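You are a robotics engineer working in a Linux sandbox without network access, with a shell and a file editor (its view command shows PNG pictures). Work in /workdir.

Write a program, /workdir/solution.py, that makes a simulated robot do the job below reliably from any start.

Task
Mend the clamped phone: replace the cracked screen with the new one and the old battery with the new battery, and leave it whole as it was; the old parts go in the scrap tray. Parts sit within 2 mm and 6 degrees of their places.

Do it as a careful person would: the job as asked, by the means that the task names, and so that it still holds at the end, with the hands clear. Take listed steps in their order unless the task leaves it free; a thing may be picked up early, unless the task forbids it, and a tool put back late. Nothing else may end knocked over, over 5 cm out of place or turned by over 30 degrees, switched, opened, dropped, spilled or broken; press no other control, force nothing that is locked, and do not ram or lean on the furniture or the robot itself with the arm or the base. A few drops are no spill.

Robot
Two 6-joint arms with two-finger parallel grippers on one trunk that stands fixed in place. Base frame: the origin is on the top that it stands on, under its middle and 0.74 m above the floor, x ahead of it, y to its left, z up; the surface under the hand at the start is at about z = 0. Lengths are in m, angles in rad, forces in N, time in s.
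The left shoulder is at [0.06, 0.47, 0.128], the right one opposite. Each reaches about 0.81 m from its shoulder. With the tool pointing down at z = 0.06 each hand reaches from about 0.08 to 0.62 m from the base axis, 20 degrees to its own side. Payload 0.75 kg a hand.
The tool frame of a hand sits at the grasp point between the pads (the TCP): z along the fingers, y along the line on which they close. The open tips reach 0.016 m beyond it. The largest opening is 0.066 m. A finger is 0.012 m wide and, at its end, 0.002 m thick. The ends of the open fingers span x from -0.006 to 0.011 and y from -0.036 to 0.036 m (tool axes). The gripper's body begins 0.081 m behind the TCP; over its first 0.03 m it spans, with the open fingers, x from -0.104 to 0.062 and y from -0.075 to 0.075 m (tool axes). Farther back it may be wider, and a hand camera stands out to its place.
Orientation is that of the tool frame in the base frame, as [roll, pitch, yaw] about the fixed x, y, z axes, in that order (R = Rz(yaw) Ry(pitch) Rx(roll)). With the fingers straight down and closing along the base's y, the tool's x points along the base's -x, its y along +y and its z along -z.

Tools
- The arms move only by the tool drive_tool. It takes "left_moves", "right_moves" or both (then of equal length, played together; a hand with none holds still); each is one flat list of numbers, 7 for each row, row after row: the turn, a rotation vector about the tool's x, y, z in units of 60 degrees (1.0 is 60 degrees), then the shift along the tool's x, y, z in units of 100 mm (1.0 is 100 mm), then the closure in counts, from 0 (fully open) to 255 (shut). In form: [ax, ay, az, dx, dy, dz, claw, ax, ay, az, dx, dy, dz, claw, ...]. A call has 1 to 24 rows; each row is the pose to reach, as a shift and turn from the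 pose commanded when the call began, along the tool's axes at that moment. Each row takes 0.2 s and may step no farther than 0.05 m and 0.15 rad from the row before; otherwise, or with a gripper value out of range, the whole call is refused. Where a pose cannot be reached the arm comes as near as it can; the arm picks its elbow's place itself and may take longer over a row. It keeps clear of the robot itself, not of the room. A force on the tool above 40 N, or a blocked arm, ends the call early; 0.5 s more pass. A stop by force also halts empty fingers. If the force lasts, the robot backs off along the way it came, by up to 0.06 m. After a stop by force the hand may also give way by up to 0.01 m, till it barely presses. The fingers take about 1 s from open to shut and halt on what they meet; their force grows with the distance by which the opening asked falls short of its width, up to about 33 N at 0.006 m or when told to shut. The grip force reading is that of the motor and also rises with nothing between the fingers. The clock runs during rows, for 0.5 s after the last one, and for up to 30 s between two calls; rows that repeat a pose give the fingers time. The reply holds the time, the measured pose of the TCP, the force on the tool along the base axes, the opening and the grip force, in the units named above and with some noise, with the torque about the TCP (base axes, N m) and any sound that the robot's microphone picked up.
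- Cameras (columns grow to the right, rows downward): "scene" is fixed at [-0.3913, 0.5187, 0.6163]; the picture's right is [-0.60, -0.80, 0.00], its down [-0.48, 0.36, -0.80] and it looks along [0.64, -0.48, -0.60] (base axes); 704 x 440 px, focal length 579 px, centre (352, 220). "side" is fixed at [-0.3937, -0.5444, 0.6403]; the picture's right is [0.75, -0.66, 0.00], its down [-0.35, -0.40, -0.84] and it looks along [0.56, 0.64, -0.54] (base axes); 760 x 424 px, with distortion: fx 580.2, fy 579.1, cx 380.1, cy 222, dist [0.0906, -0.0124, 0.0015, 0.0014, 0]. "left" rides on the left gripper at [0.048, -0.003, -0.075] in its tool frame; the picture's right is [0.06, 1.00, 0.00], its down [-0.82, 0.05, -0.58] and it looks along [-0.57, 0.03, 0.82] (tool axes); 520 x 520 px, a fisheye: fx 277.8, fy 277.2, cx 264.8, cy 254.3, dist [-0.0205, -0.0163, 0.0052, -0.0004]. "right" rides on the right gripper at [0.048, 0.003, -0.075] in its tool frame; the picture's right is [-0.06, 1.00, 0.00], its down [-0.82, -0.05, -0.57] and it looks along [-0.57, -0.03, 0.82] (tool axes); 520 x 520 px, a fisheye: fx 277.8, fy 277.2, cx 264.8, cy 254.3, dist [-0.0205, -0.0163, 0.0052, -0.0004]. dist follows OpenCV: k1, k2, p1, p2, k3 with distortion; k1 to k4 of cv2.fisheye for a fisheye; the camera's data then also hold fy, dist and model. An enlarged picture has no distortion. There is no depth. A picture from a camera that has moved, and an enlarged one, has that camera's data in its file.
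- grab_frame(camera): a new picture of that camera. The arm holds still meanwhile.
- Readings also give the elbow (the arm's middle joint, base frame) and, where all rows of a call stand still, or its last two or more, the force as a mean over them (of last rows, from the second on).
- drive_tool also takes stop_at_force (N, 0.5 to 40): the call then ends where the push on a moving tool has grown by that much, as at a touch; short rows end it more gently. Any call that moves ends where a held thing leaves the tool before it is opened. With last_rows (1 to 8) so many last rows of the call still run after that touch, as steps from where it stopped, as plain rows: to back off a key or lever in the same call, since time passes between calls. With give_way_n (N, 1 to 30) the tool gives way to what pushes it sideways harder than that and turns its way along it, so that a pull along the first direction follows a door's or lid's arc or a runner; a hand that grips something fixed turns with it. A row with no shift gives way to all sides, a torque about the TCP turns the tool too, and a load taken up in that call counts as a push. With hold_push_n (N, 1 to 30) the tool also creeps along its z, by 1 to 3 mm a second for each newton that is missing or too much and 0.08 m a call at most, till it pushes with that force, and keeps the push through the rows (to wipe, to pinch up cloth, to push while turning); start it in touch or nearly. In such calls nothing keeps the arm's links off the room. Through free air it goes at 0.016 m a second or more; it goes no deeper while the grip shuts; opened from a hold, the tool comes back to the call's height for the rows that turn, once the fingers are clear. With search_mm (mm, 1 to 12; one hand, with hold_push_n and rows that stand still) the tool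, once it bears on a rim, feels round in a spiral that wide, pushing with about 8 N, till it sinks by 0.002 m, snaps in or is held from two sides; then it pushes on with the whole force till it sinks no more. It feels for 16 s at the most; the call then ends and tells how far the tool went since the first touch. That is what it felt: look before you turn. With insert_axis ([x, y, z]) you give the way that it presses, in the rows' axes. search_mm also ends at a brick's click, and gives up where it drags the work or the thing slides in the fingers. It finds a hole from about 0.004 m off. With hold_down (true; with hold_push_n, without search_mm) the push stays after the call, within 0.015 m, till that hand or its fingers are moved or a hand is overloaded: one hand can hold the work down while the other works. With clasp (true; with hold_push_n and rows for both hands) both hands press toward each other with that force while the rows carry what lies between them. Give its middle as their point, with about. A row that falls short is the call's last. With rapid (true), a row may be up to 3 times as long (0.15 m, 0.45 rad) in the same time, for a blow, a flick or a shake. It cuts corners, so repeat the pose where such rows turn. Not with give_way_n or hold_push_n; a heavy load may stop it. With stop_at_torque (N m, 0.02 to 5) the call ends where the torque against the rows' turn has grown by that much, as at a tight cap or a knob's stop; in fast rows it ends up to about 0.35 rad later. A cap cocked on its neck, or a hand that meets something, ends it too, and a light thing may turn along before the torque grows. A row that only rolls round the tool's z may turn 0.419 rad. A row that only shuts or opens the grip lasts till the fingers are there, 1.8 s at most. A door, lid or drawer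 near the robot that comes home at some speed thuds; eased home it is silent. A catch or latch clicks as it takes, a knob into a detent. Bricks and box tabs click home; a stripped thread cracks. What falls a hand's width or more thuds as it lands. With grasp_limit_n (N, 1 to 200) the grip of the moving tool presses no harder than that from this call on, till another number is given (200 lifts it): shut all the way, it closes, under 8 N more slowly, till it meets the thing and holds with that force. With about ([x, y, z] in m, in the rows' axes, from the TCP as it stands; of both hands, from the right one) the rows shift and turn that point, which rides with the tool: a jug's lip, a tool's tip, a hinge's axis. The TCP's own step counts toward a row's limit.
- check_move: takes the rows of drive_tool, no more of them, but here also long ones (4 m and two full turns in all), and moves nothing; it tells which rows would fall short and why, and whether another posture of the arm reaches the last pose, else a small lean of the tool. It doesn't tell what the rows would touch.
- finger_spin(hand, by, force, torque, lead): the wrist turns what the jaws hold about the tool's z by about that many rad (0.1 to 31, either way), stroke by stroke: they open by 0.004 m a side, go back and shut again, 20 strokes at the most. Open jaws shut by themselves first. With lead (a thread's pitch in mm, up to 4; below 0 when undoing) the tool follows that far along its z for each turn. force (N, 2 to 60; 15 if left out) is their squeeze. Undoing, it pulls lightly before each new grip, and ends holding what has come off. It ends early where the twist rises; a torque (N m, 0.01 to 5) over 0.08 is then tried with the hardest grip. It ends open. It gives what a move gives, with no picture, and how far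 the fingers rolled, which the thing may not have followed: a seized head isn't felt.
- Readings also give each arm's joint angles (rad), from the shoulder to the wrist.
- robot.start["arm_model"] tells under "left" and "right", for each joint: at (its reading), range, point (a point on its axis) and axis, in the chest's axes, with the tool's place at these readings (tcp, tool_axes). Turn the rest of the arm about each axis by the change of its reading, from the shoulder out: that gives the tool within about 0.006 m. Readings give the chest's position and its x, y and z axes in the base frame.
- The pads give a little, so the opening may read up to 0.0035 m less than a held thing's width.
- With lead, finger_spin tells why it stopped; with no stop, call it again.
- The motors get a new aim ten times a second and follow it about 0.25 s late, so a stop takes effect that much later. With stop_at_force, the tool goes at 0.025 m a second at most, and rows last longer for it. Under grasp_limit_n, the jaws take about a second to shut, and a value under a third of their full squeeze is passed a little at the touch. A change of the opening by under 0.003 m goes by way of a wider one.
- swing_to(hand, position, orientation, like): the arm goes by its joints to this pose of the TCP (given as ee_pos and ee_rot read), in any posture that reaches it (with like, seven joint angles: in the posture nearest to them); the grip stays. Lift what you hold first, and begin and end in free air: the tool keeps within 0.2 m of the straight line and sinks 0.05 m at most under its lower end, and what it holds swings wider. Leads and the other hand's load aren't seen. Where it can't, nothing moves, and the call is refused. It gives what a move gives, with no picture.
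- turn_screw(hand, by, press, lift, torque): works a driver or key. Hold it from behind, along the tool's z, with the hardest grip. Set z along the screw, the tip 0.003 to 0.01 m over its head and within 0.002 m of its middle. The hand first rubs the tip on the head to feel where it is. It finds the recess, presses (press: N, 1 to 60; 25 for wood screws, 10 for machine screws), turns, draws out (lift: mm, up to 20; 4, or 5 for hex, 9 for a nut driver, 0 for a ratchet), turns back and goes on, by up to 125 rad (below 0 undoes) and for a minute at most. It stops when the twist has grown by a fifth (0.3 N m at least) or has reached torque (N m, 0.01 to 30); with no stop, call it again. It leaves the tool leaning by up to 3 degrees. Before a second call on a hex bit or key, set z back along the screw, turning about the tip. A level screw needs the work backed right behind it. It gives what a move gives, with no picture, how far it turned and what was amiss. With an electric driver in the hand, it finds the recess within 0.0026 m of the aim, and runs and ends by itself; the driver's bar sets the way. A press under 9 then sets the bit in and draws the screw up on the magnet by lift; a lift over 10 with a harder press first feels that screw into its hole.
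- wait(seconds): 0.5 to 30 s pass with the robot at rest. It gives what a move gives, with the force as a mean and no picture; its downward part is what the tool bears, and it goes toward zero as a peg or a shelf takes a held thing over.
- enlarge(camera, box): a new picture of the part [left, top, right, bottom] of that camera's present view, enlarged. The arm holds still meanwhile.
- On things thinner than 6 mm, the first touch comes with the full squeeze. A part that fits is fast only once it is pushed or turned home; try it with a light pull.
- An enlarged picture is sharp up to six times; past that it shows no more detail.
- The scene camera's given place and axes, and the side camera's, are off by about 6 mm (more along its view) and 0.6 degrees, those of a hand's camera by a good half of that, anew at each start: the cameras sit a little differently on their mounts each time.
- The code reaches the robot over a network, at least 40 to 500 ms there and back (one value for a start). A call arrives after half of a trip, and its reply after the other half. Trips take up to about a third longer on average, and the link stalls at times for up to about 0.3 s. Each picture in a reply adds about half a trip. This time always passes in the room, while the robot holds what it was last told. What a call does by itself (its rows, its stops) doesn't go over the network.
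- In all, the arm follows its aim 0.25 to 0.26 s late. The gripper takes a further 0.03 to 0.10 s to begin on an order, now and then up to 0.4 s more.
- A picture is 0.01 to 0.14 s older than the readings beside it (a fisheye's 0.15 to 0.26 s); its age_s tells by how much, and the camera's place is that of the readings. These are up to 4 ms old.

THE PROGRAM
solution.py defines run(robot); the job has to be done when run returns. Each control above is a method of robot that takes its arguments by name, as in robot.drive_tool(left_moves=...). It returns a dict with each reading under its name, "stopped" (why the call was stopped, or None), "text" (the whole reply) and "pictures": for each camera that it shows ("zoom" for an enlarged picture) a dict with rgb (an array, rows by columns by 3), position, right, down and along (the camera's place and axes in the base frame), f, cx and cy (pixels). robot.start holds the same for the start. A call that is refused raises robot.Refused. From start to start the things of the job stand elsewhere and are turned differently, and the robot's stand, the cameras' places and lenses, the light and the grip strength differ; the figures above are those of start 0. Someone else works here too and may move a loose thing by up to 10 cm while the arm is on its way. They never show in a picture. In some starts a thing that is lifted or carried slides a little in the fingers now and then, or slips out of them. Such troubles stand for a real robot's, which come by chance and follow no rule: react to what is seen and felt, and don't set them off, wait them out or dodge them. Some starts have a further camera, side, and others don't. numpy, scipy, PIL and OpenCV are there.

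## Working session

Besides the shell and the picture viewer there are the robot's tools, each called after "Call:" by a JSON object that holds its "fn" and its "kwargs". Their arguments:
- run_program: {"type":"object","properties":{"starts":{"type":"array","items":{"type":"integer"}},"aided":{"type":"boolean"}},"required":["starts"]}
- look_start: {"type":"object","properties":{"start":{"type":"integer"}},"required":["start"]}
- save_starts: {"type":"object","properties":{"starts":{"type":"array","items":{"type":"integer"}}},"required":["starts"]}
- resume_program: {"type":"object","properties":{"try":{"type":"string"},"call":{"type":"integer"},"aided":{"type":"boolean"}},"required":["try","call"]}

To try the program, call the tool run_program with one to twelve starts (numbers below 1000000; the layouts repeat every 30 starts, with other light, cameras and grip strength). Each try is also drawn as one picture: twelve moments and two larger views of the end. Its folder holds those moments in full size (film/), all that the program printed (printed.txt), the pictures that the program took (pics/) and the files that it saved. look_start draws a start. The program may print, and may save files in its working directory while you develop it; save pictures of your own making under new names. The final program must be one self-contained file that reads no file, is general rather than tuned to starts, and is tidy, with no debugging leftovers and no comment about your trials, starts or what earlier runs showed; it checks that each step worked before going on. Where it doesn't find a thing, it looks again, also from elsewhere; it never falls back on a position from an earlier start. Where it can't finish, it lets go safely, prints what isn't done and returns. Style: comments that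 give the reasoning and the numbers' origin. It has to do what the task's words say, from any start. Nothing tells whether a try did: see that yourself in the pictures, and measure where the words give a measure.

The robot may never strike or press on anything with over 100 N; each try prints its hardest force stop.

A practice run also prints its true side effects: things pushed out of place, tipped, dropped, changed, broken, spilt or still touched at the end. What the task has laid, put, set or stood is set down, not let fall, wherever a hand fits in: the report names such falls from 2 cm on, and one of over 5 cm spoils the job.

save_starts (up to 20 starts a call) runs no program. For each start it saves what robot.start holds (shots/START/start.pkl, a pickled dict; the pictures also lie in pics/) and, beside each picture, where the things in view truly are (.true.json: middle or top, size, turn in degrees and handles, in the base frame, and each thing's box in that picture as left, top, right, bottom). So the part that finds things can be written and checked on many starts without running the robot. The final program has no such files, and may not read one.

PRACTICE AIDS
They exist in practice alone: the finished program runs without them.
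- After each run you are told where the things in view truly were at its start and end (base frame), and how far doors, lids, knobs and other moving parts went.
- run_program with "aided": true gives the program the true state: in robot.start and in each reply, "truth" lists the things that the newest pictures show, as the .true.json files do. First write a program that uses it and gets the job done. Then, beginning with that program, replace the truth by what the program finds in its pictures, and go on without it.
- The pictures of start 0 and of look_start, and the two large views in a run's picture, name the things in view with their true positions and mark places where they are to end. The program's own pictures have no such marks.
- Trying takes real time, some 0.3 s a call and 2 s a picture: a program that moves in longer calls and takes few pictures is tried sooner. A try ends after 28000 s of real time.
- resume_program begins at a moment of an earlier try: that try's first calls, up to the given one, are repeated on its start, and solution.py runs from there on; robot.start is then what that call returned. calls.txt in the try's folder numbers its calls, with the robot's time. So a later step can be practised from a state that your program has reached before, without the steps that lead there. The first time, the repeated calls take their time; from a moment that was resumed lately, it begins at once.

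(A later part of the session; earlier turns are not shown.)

```bash
cd /workdir; wc -l src/*; ls; ls dev
```

```text
  124 src/1_geometry.py
  347 src/2_shapes.py
  279 src/3_vision.py
  273 src/4_hand.py
  523 src/5_job.py
 1546 total
dev
pics
runs
shots
solution.py
src
start0
a1.pkl
a1.py
a2.py
a3.py
a4.py
a5.py
brief.sh
build.sh
c1.py
c2.py
c3.py
c4.py
c5.py
c6.py
c7.py
c8.py
c9.py
calls.py
cases.txt
drop.py
dv.py
e1.py
e10.py
e11.py
e12.py
e13.py
e2.py
e3.py
e4.py
e5.py
e6.py
e7.py
e8.py
e9.py
f1.py
f2.py
f3.py
f4.py
falls_032.pkl
hooks.py
kin.py
kin_in.py
l1.py
l2.py
l3.py
l4.py
lib0.py
log.sh
m1.png
m2.png
m3.png
mont.py
n1.py
n2.py
n3.py
p.png
plot.py
s1.py
s2.py
src_026
src_028
src_044
sub.py
t1.py
t2.py
t3.py
t4.py
t5.py
t6.py
v.py
v12.pkl
v16.pkl
vall.pkl
vis0.py
x1.py
x2.py
```

```bash
cd /workdir; cat src/1_geometry.py src/2_shapes.py
```

```text
"""Mend the clamped phone.

The cracked screen goes to the scrap tray, the coil plate and the connector bracket are parked on the
bench, the old battery goes to the tray, and then the new battery, the bracket, the coil
and the new screen go in, in the leaflet's order; the last three are pressed till they click.

The arms' readings are off by millimetres and degrees, but they are true over short moves. So each
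hand steers by its own camera: it sees the fingers, the part and the clamp in the same picture, and
only the last small step is made on the readings.

Lengths are in mm and angles in rad, except where they go to or come from the robot.
Poses are 4 x 4 matrices.
"""
from copy import copy
from itertools import cycle, islice, product, takewhile

import cv2
import numpy as np
from scipy.optimize import linprog
from scipy.spatial.transform import Rotation

UP = np.array([0.0, 0.0, 1.0])


class Trouble(Exception):
    """A step did not work; the text says what was seen or felt."""


def score_of(find):
    return find[1]


def cost_of(option):
    return option[0]


# ---------------------------------------------------------------------------------------- geometry

def turn(vector):
    return Rotation.from_rotvec(vector).as_matrix()


def turn_vector(rotation):
    return Rotation.from_matrix(rotation).as_rotvec()


def rotation_from(axes):
    """The exact rotation nearest to three rounded axes."""
    return Rotation.from_matrix(np.transpose(axes)).as_matrix()


def pose_of(place=(0, 0, 0), rotation=np.eye(3)):
    pose = np.eye(4)
    pose[:3, :3], pose[:3, 3] = rotation, place
    return pose


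def inverse(pose):
    return pose_of(-pose[:3, :3].T @ pose[:3, 3], pose[:3, :3].T)


def carry(pose, points):
    """Points given in the pose's frame, in the frame that the pose itself is given in."""
    return np.asarray(points, float) @ pose[:3, :3].T + pose[:3, 3]


def nudged(pose, change):
    """The pose after a shift (first three) and a turn (last three) in its own axes."""
    return pose @ pose_of(change[:3], turn(change[3:]))


def raised(pose, height):
    return pose_of(height * UP) @ pose


def at_height(pose, height):
    return raised(pose, height - pose[2, 3])


def offset(pose, reference):
    """Shift and turn from the reference to the pose, in the reference's axes."""
    between = inverse(reference) @ pose
    return np.r_[between[:3, 3], turn_vector(between[:3, :3])]


def heading(pose):
    return np.arctan2(pose[1, 0], pose[0, 0])


def tilt(pose):
    return np.arccos(min(1.0, abs(pose[2, 2])))


def half_turned(pose):
    return pose @ np.diag([-1.0, -1.0, 1.0, 1.0])


def facing(pose, reference):
    """The pose or its half turn, whichever faces more like the reference."""
    return pose if pose[:3, 0] @ reference[:3, 0] >= 0 else half_turned(pose)


def apart(pose, other):
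    """The distance over the bench."""
    return np.linalg.norm((pose - other)[:2, 3])


def level(pose):
    return pose_of(pose[:3, 3], turn(heading(pose) * UP))


def pointing_down(yaw):
    """The tool's axes with the fingers straight down and the camera's side toward this yaw."""
    return turn(yaw * UP) @ np.diag([1.0, -1.0, -1.0])


def grid(half, cell):
    """Points of the xy plane, a cell apart, out to half in x and y; the rows go along y."""
    x, y = (np.arange(-round(h / cell), round(h / cell) + 1) * cell for h in half)
    return np.stack(np.meshgrid(x, y, [0.0]), axis=-1)[:, :, 0]


def unit(vectors):
    return vectors / (np.linalg.norm(vectors, axis=-1, keepdims=True) + 1e-12)


# ------------------------------------------------------------------------------------------ shapes
# A thing is known by its edges. An edge's tone is the way the colour (red, green, blue) changes from
# the shape to its surround; only the sign is relied on, since light and colour cast differ.

DARK = np.array([1, 1, 1]) / 3
LIGHT = -DARK
ORANGE = np.array([-0.7, 0, 0.7])
BLUE = -ORANGE
GREEN = np.array([0.5, -1, 0.5])
RED = np.array([-0.7, 0.7, 0])
SHINY = np.zeros(3)  # bare metal is darker or lighter than its surround by what it mirrors


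class Slab:
    """An upright box with rounded corners; without a tone it only hides what is behind it.

    sides names the edges that show well: x and y the low ones, X and Y the high ones. With solid,
    a wall that faces the camera has the top's colour, so the edge that is seen is its foot.
    A telling slab sets its thing apart from others of the same outline.
    """

    def __init__(self, x, y, z, tone=None, corner=0.0, sides="xXyY", gap=2.5, solid=False,
                 bevel=0.0, telling=False):
        self.low, self.high = np.transpose([x, y, z]).astype(float)
        self.tone, self.solid, self.bevel, self.telling = tone, solid, bevel, telling
        points, normals = [], []
        margin = max(corner, 0.8)
        for side in sides:
            axis, end = "xy".index(side.lower()), int(side.isupper())
            first, last = (y, x)[axis][0] + margin, (y, x)[axis][1] - margin
            if last - first > 0.2:
                for along in np.linspace(first, last, max(4, round((last - first) / gap))):
                    points.append((x[end], along) if axis == 0 else (along, y[end]))
                    normals.append(np.eye(2)[axis] * (2 * end - 1))
        if corner > 1:
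            count = 4 * max(2, round(corner * np.pi / 2 / gap))
            for angle in (np.arange(count) + 0.5) * 2 * np.pi / count:
                out = np.array([np.cos(angle), np.sin(angle)])
                points.append(np.where(out > 0, self.high[:2] - corner, self.low[:2] + corner) + corner * out)
                normals.append(out)
        self.points = np.c_[points, np.full(len(points), self.high[2])]
        self.normals = np.c_[normals, np.zeros(len(points))]

    def outline(self, eye):
        """Points on the outline as seen from the eye, and the outline's direction at each."""
        points = self.points - self.bevel * (self.normals + UP)
        if self.solid:
            facing = np.sum((eye - points) * self.normals, axis=1) > 0
            points[facing, 2] = self.low[2] + self.bevel
        along = np.cross(UP, self.normals)
        return points + self.bevel * unit(np.cross(along, eye - points)), along

    def spans(self, points):
        """Which points are right above or below the box, or in it."""
        return np.all((self.low[:2] < points[:, :2]) & (points[:, :2] < self.high[:2]), axis=1)

    def depths(self, eye, points, margin):
        """How far behind each point its line of sight meets the box, grown sideways by the margin."""
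        rays = points - eye + 1e-9
        grown = np.array([margin, margin, 0])
        one, other = (self.low - grown - eye) / rays, (self.high + grown - eye) / rays
        enter, leave = np.minimum(one, other).max(axis=1), np.maximum(one, other).min(axis=1)
        return np.where(enter < leave, (enter - 1) * np.linalg.norm(rays, axis=1), np.inf)

    def hides(self, eye, points):
        return self.depths(eye, points, 0.6) < -0.7

    def crowds(self, eye, points, margin):
        """Which points are seen so close to the box's outline that the two edges blur into one."""
        return np.isfinite(self.depths(eye, points, margin)) & np.isinf(self.depths(eye, points, -margin))


class Stroke:
    """A straight edge; as the camera sees it, its shape lies to the left of the way it runs."""

    telling = False

    def __init__(self, start, end, shares):
        self.tone = DARK
        self.points = start + shares[:, None] * (end - start)
        self.along = np.tile(unit(end - start), (len(shares), 1))

    def outline(self, eye):
        return self.points, self.along

    def hides(self, eye, points):
        return np.zeros(len(points), bool)


def disk(x, radius, tone, gap):
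    return Slab((x - radius, x + radius), (-radius, radius), (0, 0), tone, radius, gap=gap, telling=True)


class Thing:
    """A rigid thing: its shapes, half of its width and length, and where it is believed to be.

    top is the usual height of its frame above the bench when it lies about, and solids are the slabs
    that it is made of. A lost thing has to be searched for; its pose only tells where it was last.
    """

    def __init__(self, name, shapes, half=(0, 0), top=0.0, symmetric=False, solids=None):
        self.name, self.shapes, self.half, self.top, self.symmetric = name, shapes, np.array(half), top, symmetric
        self.solids = solids or shapes
        self.pose, self.lost, self.fixed = None, True, False

    def corners(self, margin=0.0):
        """Where the corners of the top are, moved outward by the margin."""
        return carry(self.pose, [(x, y, 0) for x in (-1, 1) for y in (-1, 1)] * np.r_[self.half + margin, 0])

    def starts(self, view, guess, others):
        """The poses to fit from, for an outline that was found as if it lay level."""
        return [guess]

    def may_be_at(self, view, pose, others):
        """Whether a pose that fits the edges makes sense otherwise too."""
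        return True


class Grasp:
    """A way to take a part: the tip frame in the part's frame, level with its top, and the width between the pads.

    A square grasp closes across the part's width with the fingers normal to it, as it takes to lay the
    part in. Other grasps only serve to move it; they may meet one side higher than the other, by rise.
    """

    def __init__(self, pose, width, square, rise=0.0):
        self.pose, self.width, self.square, self.rise = pose, width, square, rise
        self.opening = min(FULL_OPENING, width + 6)  # the phone's rim leaves no room for more

    def is_like(self, other):
        return apart(self.pose, other.pose) < 10 and abs(self.width - other.width) < 3


class Part(Thing):
    """A flat part. Its frame is at the middle of its top.

    seat is that frame's place in the clamp's frame, and hover how far above it the part is clear of
    its guides. bite is how far the fingertips reach down its sides: as far as they can without catching
    what is under it, since a shallow grip squeezes the part out. leeway is how far from its middle it
    may be held and still be laid in.
    An old part has the outline of its new twin. They differ by a badge, a patch of colour on the new
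    one: its tone, half of its width and length, and the places along y where it may be. At least a
    fifth of the part's face is darker than shade (1 is white), whatever it mirrors.
    """

    def __init__(self, name, shapes, half, thickness, bite, seat, hover, leeway=0, clicks=True, symmetric=False,
                 badge=None, new=False, shade=1.0):
        super().__init__(name, shapes, half, thickness + 4, symmetric, shapes[:1])
        self.thickness, self.bite, self.seat, self.hover, self.clicks = thickness, bite, pose_of(seat), hover, clicks
        self.leeway, self.badge, self.new, self.shade = leeway, badge, new, shade
        self.underside = grid(self.half - 2, 1.5).reshape(-1, 3) - thickness * UP
        self.failed = []  # the grasps that have not worked where it now lies

    def square_grasps(self):
        return [Grasp(pose_of((0, along, 0), pointing_down(yaw)), 2 * self.half[0], True)
                for along in range(-self.leeway, self.leeway + 1, 6) for yaw in (np.pi / 2, -np.pi / 2)]

    def upright_grasps(self):
        """Grasps with the fingers straight down: across the part's width and, if that is short, its length.

        Across a slope of over 20 degrees the closing fingers would turn the part on its back.
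        """
        grasps = []
        for axis in (0, 1):
            across, run, normal = self.pose[:3, axis], self.pose[:3, 1 - axis], self.pose[:3, 2]
            if 2 * self.half[axis] > FULL_OPENING - 5 or abs(across[2]) > np.sin(np.radians(20)):
                continue
            closing = unit(np.cross(UP, run))
            width = 2 * self.half[axis] * abs(across @ closing) + self.thickness * abs(normal @ closing)
            rise = 2 * self.half[axis] * abs(across[2])
            middle = self.pose[:3, 3] - self.thickness / 2 * (normal @ closing) * closing - rise / 2 * UP
            for share, way in product(np.linspace(-1, 1, 9), (1, -1)):
                place = middle + share * (self.half[1 - axis] - 6) * run
                tip = pose_of(place, pointing_down(np.arctan2(way * run[1], way * run[0])))
                grasps.append(Grasp(inverse(self.pose) @ tip, width, False, rise + 6 * abs(run[2])))
        return grasps

    def grasps(self):
        return self.square_grasps() + ([] if self.fixed else self.upright_grasps())

    def free_depth(self, grasp, others):
        """How far the open fingers can get down the part's sides before they meet something else."""
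        if self.fixed:
            return self.bite
        under_fingers, under_part = (points[:, 2] - ground(others, points) for points in (
            carry(self.pose @ grasp.pose, finger_points(grasp.opening)), carry(self.pose, self.underside)))
        # Where a good share of the part seems sunk into its ground, its height is seen too low by that much.
        return min(self.bite, under_fingers.min() - min(0, np.percentile(under_part, 20)))

    def way_out(self, others):
        """The least shift over the bench that lets the part rise freely; it may lie tucked under the phone."""
        points = carry(self.pose, grid(self.half + 2, 1.5).reshape(-1, 3))
        for reach, angle in product(range(0, 24, 3), np.arange(8) * np.pi / 4):
            shift = turn(angle * UP) @ (reach, 0, 0)
            if self.fixed or np.all(ground(others, points + shift) < points[:, 2] + 5):
                return shift
        return np.zeros(3)

    def best_shove(self, others):
        """The shortest push along the part after which it can be gripped: the shut tips' first pose, and the shift."""
        moved = copy(self)
        for reach, way in product((15, 30, 45, 60), (1, -1)):
            shift = way * reach * unit(self.pose[:3, 1] * (1, 1, 0))
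            rear = carry(self.pose, (0, way * min((way * shape.points[:, 1]).min() for shape in self.shapes), 0))
            start = at_height(pose_of(rear - 8 * unit(shift), pointing_down(heading(self.pose))), 0)
            swept = np.vstack([carry(start, finger_points(0)) + share * shift for share in np.linspace(0, 1, 7)])
            floor = (ground(others, swept) - swept[:, 2]).max()
            moved.pose = pose_of(shift) @ self.pose
            if floor < rear[2] - 2.5 and any(moved.free_depth(grasp, others) > FIRM_DEPTH for grasp in moved.grasps()):
                return raised(start, floor), shift
        return None, None

    def resting(self, pose, others):
        """The pose that the part settles to from this place and heading: the lowest over what is under it."""
        flat = at_height(level(pose), 0)
        plane = np.c_[np.ones(len(self.underside)), self.underside[:, :2]]
        heights = ground(others, carry(flat, self.underside))
        middle, by_x, by_y = linprog([1, 0, 0], -plane, -heights, bounds=(None, None)).x
        return flat @ pose_of(middle * UP, turn(np.arctan([by_y, -by_x, 0]))) @ pose_of(self.thickness * UP)

    def starts(self, view, guess, others):
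        eye, pose = view.pose[:3, 3], guess
        for _ in range(2):  # at another height the same outline is elsewhere on the line of sight
            pose = self.resting(pose, others)
            pose[:3, 3] = eye + (guess[:3, 3] - eye) * (pose[2, 3] - eye[2]) / (guess[2, 3] - eye[2])
        return [guess, pose] if tilt(pose) > 0.05 else [guess]

    def may_be_at(self, view, pose, others):
        points = carry(pose, self.underside)
        heights = ground(others, points)
        if np.mean((heights > 0) & (heights > points[:, 2] + 7)) > 0.03:  # it would be inside something
            return False
        if np.percentile(view.plan(pose, self.half - 2, 2)[0].mean(axis=2), 20) > self.shade:
            return False
        if self.badge is None:
            return True
        tone, half, places = self.badge
        tint = max(np.median(view.plan(pose @ pose_of((0, y, 0)), half, 1)[0] @ -tone) for y in places)
        return (tint > 0.07) == self.new  # it is 0.13 or more on the new parts and 0.01 at most on the old


def ground(things, points):
    """How high the things stand at each point's place; the bench is at 0."""
    heights = np.zeros(len(points))
    for thing in things:
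        local = carry(inverse(thing.pose), points)
        for solid in thing.solids:
            heights = np.maximum(heights, solid.spans(local) * (points[:, 2] - local[:, 2] + solid.high[2]))
    return heights


# The things' measures were taken from enlarged pictures, fitted over many views to about 0.1 mm.
# In every frame x runs across the phone, y toward its circuit board and z up.

def clamp_shapes():
    """The clamp and the phone's body; the frame is on the bench under the phone's middle."""
    return [
        Slab((-39.9, 39.9), (-98, 98), (0, 6), DARK, gap=4, solid=True, bevel=1),  # foot plate
        Slab((-19.85, 19.85), (67.2, 78.8), (6, 22.7), ORANGE, 0.5, "xXY", 1.5, bevel=0.6, telling=True),  # jaws
        Slab((-19.85, 19.85), (-78.8, -67.2), (6, 22.7), ORANGE, 0.5, "xXy", 1.5, bevel=0.6, telling=True),
        Slab((-8, 8), (-95, -84), (6, 23)),  # the clamp's knob
        Slab((-30, 30), (-66, 66), (6, 21)),  # the body and its rim
        Slab((28.5, 30), (-66, 66), (21, 23)), Slab((-30, -28.5), (-66, 66), (21, 23)),
        Slab((-30, 30), (64.5, 66), (21, 26)), Slab((-30, 30), (-66, -64.5), (21, 26)),
    ]


def inside_shapes():
    """What is fixed inside the phone."""
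    return [
        Slab((23.05, 26.4), (-49, 27), (21.1, 21.1), ORANGE, sides="xX", gap=3),  # flat cable
        Slab((-26.4, 26.4), (28, 64), (21.1, 22.7), DARK, sides="y", solid=True),  # circuit board
        Slab((-23.8, -8.1), (47.1, 60.8), (22.7, 24.2), LIGHT, gap=1.5),  # its shield
        Slab((-26.5, 26.5), (-64, -50.8), (21.1, 23.6), DARK, sides="Y", solid=True),  # speaker box
        Slab((-4.3, 4.3), (-64, -55.2), (24.8, 24.8), LIGHT, sides="xXY", gap=1),  # charging port
    ]


def screen(name, new):
    """The new screen has a green sticker at the end that goes over the circuit board."""
    shapes = [Slab((-29.8, 29.8), (-66, 66), (-5.5, 0), DARK, 6.7, gap=3, solid=True, bevel=0.3)]
    if new:
        shapes.append(Slab((-8, 8), (53, 62), (0, 0), GREEN, gap=1.5, telling=True))
    return Part(name, shapes, (29.8, 66), 5.2, 4.2, (0, 0, 29.2), 5.5, leeway=54, symmetric=not new,
                badge=(GREEN, (6, 3), (-57.5, 57.5)), new=new, shade=0.15)


def battery(name, new):
    """The new battery is blue and the old one black; the tab goes toward the circuit board."""
    cell = Slab((-17, 17), (-36, 36), (-4, 0), BLUE if new else DARK, 2.3, gap=2, bevel=0.2)
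    tab = Slab((-4.45, 4.45), (36, 48.9), (-0.8, -0.3), ORANGE, sides="xXY", gap=1.2, telling=True)
    return Part(name, [cell, tab], (17, 36), 4, 4.0, (0, -11, 25.0), 3.3, leeway=0 if new else 24, clicks=False,
                badge=(BLUE, (14, 32), (0,)), new=new)


def coil():
    plate = Slab((-21.3, 21.3), (-27, 27), (-4, 0), DARK, 0.8, gap=2)
    winding = [disk(0, 17.85, ORANGE, 2.5), disk(0, 6.45, BLUE, 2)]
    return Part("coil plate", [plate, *winding], (21.3, 27), 4, 4.0, (0, -11, 26.9), 2, symmetric=True)


def bracket():
    plate = Slab((-14.8, 14.8), (-6.85, 6.85), (-4, 0), SHINY, gap=1.5)
    holes = [disk(x, 1.25, DARK, 0.6) for x in (-11, 11)]
    return Part("bracket", [plate, *holes], (14.8, 6.85), 4, 4.0, (0, 35, 26.7), 2, symmetric=True)


def tray():
    """The frame is at the middle of the rim, which is 20 mm above the floor."""
    walls = [Slab(x, y, (-24, 0)) for x, y in (((-75, -70), (-90, 90)), ((70, 75), (-90, 90)),
                                               ((-75, 75), (-90, -85)), ((-75, 75), (85, 90)))]
    return Thing("scrap tray", [Slab((-75, 75), (-90, 90), (-20, 0), RED, 12, gap=5)], (75, 90), 24, True,
                 [Slab((-70, 70), (-85, 85), (-24, -20)), *walls])


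# The tip frame has the tool's axes and lies midway between the ends of the fingertips.
TCP_TO_TIP = pose_of((4.3, 0, 16))
FULL_OPENING = 66.0
FIRM_DEPTH = 2.8  # tips that reach less far down a part's sides may squeeze it out
# A finger's outline as the hand's camera sees it, in the tip frame with y from the pad's face:
# the near root, the two corners of the tip and the far root.
FINGER = np.array([(12.91, 20.66, -42), (5.18, -0.07, 0.04), (-5.1, -0.26, -0.43), (-21.59, 4.44, -45)])
# The ends of the gripper's rail, its camera and its rear mount, from the robot's description.
GRIPPER_BODY = np.array([(x, y * side, -97) for x, y in ((58, 12), (35, 75), (-28, 75), (-108, 22)) for side in (1, -1)])


def finger_points(opening):
    """Points all round the open fingers, with 1 mm to spare; from its 2 x 10 mm end a finger widens as FINGER does."""
    return np.array([(x, side * (opening / 2 + y), -h) for h in np.arange(0, 27, 1.5) for side in (1, -1)
                     for x in (6.2 + 0.18 * h, 0, -6.1 - 0.37 * h) for y in (-1, 1, 3 + 0.45 * h)])


def finger_corners(opening, side):
    return (FINGER + (0, opening / 2, 0)) * (1, side, 1)


def fingers(opening):
    strokes = []
    for side in (1, -1):
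        corners = finger_corners(opening, side)
        for k, (first, last, count) in enumerate(((0, 0.93, 14), (0.2, 0.8, 8), (0.04, 1, 16))):
            shares = np.linspace(first, last, count)
            start, end = corners[k], corners[k + 1]
            strokes.append(Stroke(start, end, shares) if side > 0 else Stroke(end, start, 1 - shares))
    return Thing("fingers", strokes)
```

```bash
cd /workdir; cat src/3_vision.py
```

```text
# ------------------------------------------------------------------------------------------ vision

def camera_pose(picture):
    """The camera's pose as the arm's readings give it."""
    axes = [picture["right"], picture["down"], picture["along"]]
    return pose_of(1000 * np.array(picture["position"]), rotation_from(axes))


class View:
    """A picture from a hand's camera, whole (a fisheye) or enlarged, and that camera's pose."""

    def __init__(self, picture, pose):
        self.pose = pose
        self.fisheye = picture["dist"] if picture.get("model") == "fisheye" else None
        self.focal = np.array([picture["f"], picture.get("fy", picture["f"])])
        # The given centre counts from a pixel's corner; these shifts make both kinds of picture agree.
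        self.centre = np.array([picture["cx"], picture["cy"]]) - (0.3 if self.fisheye is None else 0.65)
        rgb = picture["rgb"].astype(np.float32) / 255
        self.soft = cv2.GaussianBlur(rgb, (0, 0), 0.8)
        self.light = rgb ** 2.2
        self.clear = np.zeros(rgb.shape[:2], np.uint8)
        self.clear[4:-4, 4:-4] = 1
        if self.fisheye is not None:
            rows, columns = np.indices(self.clear.shape)
            self.clear[np.hypot(columns - self.centre[0], rows - self.centre[1]) > 282] = 0  # the lens's rim

    def project(self, points):
        local = carry(inverse(self.pose), points)
        if self.fisheye is None:
            return local[..., :2] / np.maximum(local[..., 2:], 1.0) * self.focal + self.centre
        angle = np.arctan2(np.linalg.norm(local[..., :2], axis=-1), local[..., 2])
        radius = angle * np.polyval([*self.fisheye[::-1], 1], angle ** 2)
        return unit(local[..., :2]) * radius[..., None] * self.focal + self.centre

    def shows(self, pixels):
        rows, columns = self.clear.shape
        pixels = np.clip(pixels, 0, (columns - 1, rows - 1)).astype(int)
        return self.clear[pixels[..., 1], pixels[..., 0]] > 0

    def blank_fingers(self, tip, opening):
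        """Rule out the fingers and all of the gripper beyond them."""
        covered = np.zeros_like(self.clear)
        for side in (1, -1):
            near, first, second, far = finger_corners(opening, side)
            ring = [first, second, far + 0.6 * (far - second), far + (10, 40 * side, -30),
                    near + 0.7 * (near - first), first]
            edge = np.concatenate([np.linspace(a, b, 12) for a, b in zip(ring, ring[1:])])
            cv2.fillPoly(covered, [np.clip(self.project(carry(tip, edge)), -3000, 3000).astype(np.int32)], 1)
        rim = 2 * int(self.focal[0] / 70) + 1  # 4 fisheye pixels
        self.clear[cv2.dilate(covered, np.ones((rim, rim), np.uint8)) > 0] = 0

    def plan(self, pose, half, cell):
        """The pose's xy plane as seen from straight above (rows along y), and where it is in sight."""
        pixels = self.project(carry(pose, grid(half, cell)))
        return sample(self.soft, pixels), self.shows(pixels)


def sample(image, pixels):
    flat = pixels.astype(np.float32).reshape(len(pixels), -1, 2)
    values = cv2.remap(image, flat, None, cv2.INTER_LINEAR, borderMode=cv2.BORDER_REPLICATE)
    return values.reshape(*pixels.shape[:-1], -1)


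def toned(steps, tones):
    """How well colour steps agree with the edges' tones."""
    return np.where(tones.any(axis=-1), np.sum(steps * tones, axis=-1), np.linalg.norm(steps, axis=-1) / 1.7)


class Edges:
    """The points of a thing's edges that a view should show, if the thing is at the given pose."""

    def __init__(self, view, thing, pose, covers):
        self.view = view
        eye = carry(inverse(pose), view.pose[:3, 3])
        found = []
        for number, shape in enumerate(thing.shapes):
            if shape.tone is not None:
                points, along = shape.outline(eye)
                seen = view.shows(view.project(carry(pose, points)))
                for other in thing.shapes:
                    if other is not shape:
                        seen &= ~other.hides(eye, points)
                found.append((points, along, np.tile(shape.tone, (len(seen), 1)), np.full(len(seen), number), seen))
        points, *found, seen = map(np.concatenate, zip(*found))
        for cover in covers:
            if apart(cover.pose, pose) < np.linalg.norm(cover.half) + np.linalg.norm(thing.half) + 30:
                into = inverse(cover.pose) @ pose
                line = carry(into, eye), carry(into, points)
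                seen &= ~cover.solids[0].crowds(*line, 4 * np.linalg.norm(line[0]) / view.focal[0])  # 4 pixels
                for solid in cover.solids:
                    seen &= ~solid.hides(*line)
        self.points, along, self.tones, self.owners = (values[seen] for values in (points, *found))
        self.pixels = view.project(carry(pose, self.points))
        self.along = unit(view.project(carry(pose, self.points + 0.1 * along)) - self.pixels)
        self.across = self.along[:, ::-1] * (-1, 1)
        self.found, self.strength = self.pixels, np.zeros(len(self.points))

    def seek(self, reach):
        """Find the picture's own edge within reach pixels across each point."""
        if not len(self.points):
            return self
        steps = np.arange(-reach - 3, reach + 3.1, 0.5)
        strips = (self.pixels[:, None, None] + steps[:, None, None] * self.across[:, None, None]
                  + np.array([-2, 0, 2])[:, None] * self.along[:, None, None])
        colour = sample(self.view.soft, strips).mean(axis=2)
        change, steps = colour[:, 4:] - colour[:, :-4], steps[2:-2]
        fit = toned(change, self.tones[:, None])
        peak = (fit >= np.roll(fit, 1, axis=1)) & (fit > np.roll(fit, -1, axis=1)) & (abs(steps) <= reach)
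        best = np.argmax(peak * np.sqrt(np.maximum(fit, 0)) * np.exp(-0.5 * (steps / reach) ** 2), axis=1)
        chosen = np.arange(len(best)), best
        # Grain makes steps of about 0.008; one of 0.04 is surely an edge.
        self.strength = peak[chosen] * np.clip((fit[chosen] - 0.008) / 0.03, 0, 1)
        # The lens blurs light, not grey values, so the edge is the centroid of the slope in linear light.
        light = sample(self.view.light, strips).mean(axis=2)
        slope = np.maximum(np.sum((light[:, 3:-1] - light[:, 1:-3]) * change[chosen][:, None], axis=2), 0)
        place = steps[best]
        for _ in range(3):
            weight = slope ** 2 * np.exp(-0.5 * ((steps - place[:, None]) / 1.3) ** 2)
            place = (weight @ steps + 1e-15 * place) / (weight.sum(axis=1) + 1e-15)
        self.found = self.pixels + place[:, None] * self.across
        return self

    def misses(self, pose):
        return np.sum((self.view.project(carry(pose, self.points)) - self.found) * self.across, axis=1)


def fit(views, thing, pose, expected, spread, reaches, covers=()):
    """Refine the pose till the thing's edges lie on those of the pictures.

    spread (shift and turn, or all six of their parts) says how far it is likely to be from the expected
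    pose; that settles what the pictures leave open. Edges that disagree with the rest lose their weight.
    """
    stiffness = np.repeat(spread, 6 // len(spread)) ** -2.0
    probes = np.diag([0.01] * 3 + [1e-4] * 3)
    for reach in reaches:
        edges = [Edges(view, thing, pose, covers).seek(reach) for view in views]
        strength = np.concatenate([e.strength for e in edges])
        for round_ in range(1, 5):
            misses, *moved = (np.concatenate([e.misses(p) for e in edges])
                              for p in [pose] + [nudged(pose, probe) for probe in probes])
            slopes = (np.transpose(moved) - misses[:, None]) / probes.diagonal()
            weight = strength / (1 + (misses / max(0.5, reach / 2 / round_)) ** 2) ** 2
            pose = nudged(pose, -np.linalg.solve(slopes.T @ (slopes * weight[:, None]) + np.diag(stiffness),
                                                 slopes.T @ (weight * misses) + stiffness * offset(pose, expected)))
    return pose


def agreement(views, thing, pose, covers=()):
    """The share of the thing's edges that the pictures bear out.

    For a thing that may have moved, and so be mistaken, it is little more than that of a telling shape.
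    """
    edges = [Edges(view, thing, pose, covers).seek(2) for view in views]
    good = np.concatenate([(abs(e.misses(pose)) < 1.2) & (e.strength > 0.2) for e in edges])
    owners = np.concatenate([e.owners for e in edges])
    if len(good) < 25:
        return 0.0
    shares = [good[owners == k].mean() + 0.2 for k, shape in enumerate(thing.shapes)
              if shape.telling and not thing.fixed and np.sum(owners == k) >= 8]
    return min([good.mean()] + shares)


def slide(view, thing, pose, span, covers=()):
    """Shift the pose in its own plane, by up to span, to where the edges agree best."""
    edges = Edges(view, thing, pose, covers)
    if len(edges.points) < 10:
        return pose
    soft = cv2.GaussianBlur(view.soft, (0, 0), 1.6)
    steps = np.linspace(-span, span, 25)
    shifts = np.stack(np.meshgrid(steps, steps, [0.0]), axis=-1).reshape(-1, 3)
    pixels = view.project(carry(pose, edges.points + shifts[:, None]))
    change = sample(soft, pixels + 1.5 * edges.across) - sample(soft, pixels - 1.5 * edges.across)
    score = np.mean(np.tanh(toned(change, edges.tones) / 0.06) * view.shows(pixels), axis=1)
    return pose @ pose_of(shifts[np.argmax(score)])


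def follow(views, thing, expected, spread, covers=()):
    """The thing's pose near the expected one, and its agreement. The first view is the fisheye's.

    A fit can lock on to a neighbouring edge. So it looks no farther than the spread calls for, and
    a wide one starts both as expected and from the best shift.
    """
    if max(spread) < 1:
        pose = fit(views, thing, expected, expected, spread, (4, 3, 2), covers)
        return pose, agreement(views, thing, pose, covers)
    results = []
    for pose in (expected, slide(views[0], thing, expected, 3 * max(spread), covers)):
        pose = fit(views[:1], thing, pose, expected, spread, (7, 5, 3, 2), covers)
        if len(views) > 1:
            pose = fit(views, thing, pose, expected, spread, (6, 4, 3, 2), covers)
        results.append((pose, agreement(views, thing, pose, covers)))
    return max(results, key=score_of)


def edge_votes(view, place, cells, cell, tone):
    """For 24 directions, how much each cell of a level square looks like an edge that faces that way."""
    plan, seen = view.plan(pose_of(place), [cells * cell] * 2, cell)
    plan = cv2.GaussianBlur(plan, (0, 0), 1.1)
    by_x, by_y = cv2.Sobel(plan, -1, 1, 0, scale=0.35), cv2.Sobel(plan, -1, 0, 1, scale=0.35)
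    seen = cv2.erode(seen.astype(np.uint8), np.ones((3, 3), np.uint8))
    return [np.tanh(toned(by_x * np.cos(a) + by_y * np.sin(a), tone) / 0.05).astype(np.float32) * seen
            for a in np.arange(24) * np.pi / 12]


def outline_scores(view, thing, place, radius):
    """Try the thing's top outlines, lying level, at every spot and yaw within radius of the place.

    Gives each spot's best score and yaw, and the distance between spots.
    """
    cell = np.clip(max(thing.half) / 22, 0.8, 4.5)
    shapes = [shape for shape in thing.shapes if shape.tone is not None]
    extent = max(np.linalg.norm(shape.points[:, :2], axis=1).max() for shape in shapes)
    inner, border = round(radius / cell), int(extent / cell) + 1
    votes = [edge_votes(view, place + shape.high[2] * UP, inner + border, cell, shape.tone) for shape in shapes]
    size = 2 * inner + 1
    best, best_yaw = np.full((size, size), -np.inf), np.zeros((size, size))
    for yaw in np.arange(0, np.pi if thing.symmetric else 2 * np.pi, 1.5 * cell / extent):
        score = np.zeros((size, size), np.float32)
        for shape, maps in zip(shapes, votes):
            stride = max(1, len(shape.points) // 30)
            points = np.round(shape.points[::stride] @ turn(yaw * UP).T / cell).astype(int) + border
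            facing = np.arctan2(shape.normals[::stride, 1], shape.normals[::stride, 0]) + yaw
            for (x, y, _), k in zip(points, np.round(facing * 12 / np.pi).astype(int) % 24):
                score += maps[k][y:y + size, x:x + size] / len(points)
        best_yaw[score > best] = yaw
        best = np.maximum(best, score)
    return best, best_yaw, cell


def search(view, thing, place, radius, covers=()):
    """The thing's likeliest pose within radius of the place in this view, and its agreement."""
    scores, yaws, cell = outline_scores(view, thing, place, radius)
    best = None, 0.0
    for _ in range(16):
        row, column = np.unravel_index(np.argmax(scores), scores.shape)
        scores[max(0, row - 7):row + 8, max(0, column - 7):column + 8] = -np.inf
        spot = (np.array([column, row]) - len(scores) // 2) * cell
        for start in thing.starts(view, pose_of(place + np.r_[spot, 0], turn(yaws[row, column] * UP)), covers):
            pose = fit([view], thing, start, start, (8.0, 0.06), (7, 5, 4, 3, 2), covers)
            score = agreement([view], thing, pose, covers)
            if 0.3 < score < 0.95:  # a side may have caught on a shadow; a wider pass frees it
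                again = fit([view], thing, pose, start, (8.0, 0.06), (10, 8, 6, 4, 3, 2), covers)
                pose, score = max((pose, score), (again, agreement([view], thing, again, covers)), key=score_of)
            # The leaflet's pictures of the parts fit only at a wrong height or slant, and a thing that
            # is mostly out of sight can't be told from others.
            if (score > best[1] and abs(pose[2, 3] - place[2]) < 30 and tilt(pose) < tilt(start) + 0.3
                    and in_sight(view, thing, pose) > 0.45 and thing.may_be_at(view, pose, covers)):
                best = pose, score
        if best[1] > 0.9 or np.isinf(scores).all():
            break
    return best


def search_jointly(views, thing, place, radius, heights, covers):
    """The pose that several views from different sides bear out best, and its mean agreement.

    Among clutter one view alone may favour a chance outline, and it tells little of a thing's tilt.
    """
    best = None, 0.0
    for view, height in product(views, heights):
        guess, _ = search(view, thing, np.r_[place, height], radius, covers)
        if guess is not None:
            pose = fit(views, thing, guess, guess, (8.0, 0.2), (10, 7, 5, 4, 3, 2), covers)
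            # Each view's own pose may be off by a mm or two.
            score = np.mean([agreement([each], thing, fit([each], thing, pose, pose, (2, 0.015), (5, 4, 3, 2), covers), covers)
                             for each in views])
            if score > best[1] and thing.may_be_at(view, pose, covers):
                best = pose, score
        if best[1] > 0.85:
            break
    return best


def in_sight(view, thing, pose):
    """The share that is in the picture of the least visible of the thing's outline and telling shapes."""
    shapes = [shape for k, shape in enumerate(thing.shapes) if shape.telling or k == 0]
    return min(view.shows(view.project(carry(pose, shape.points))).mean() for shape in shapes)
```

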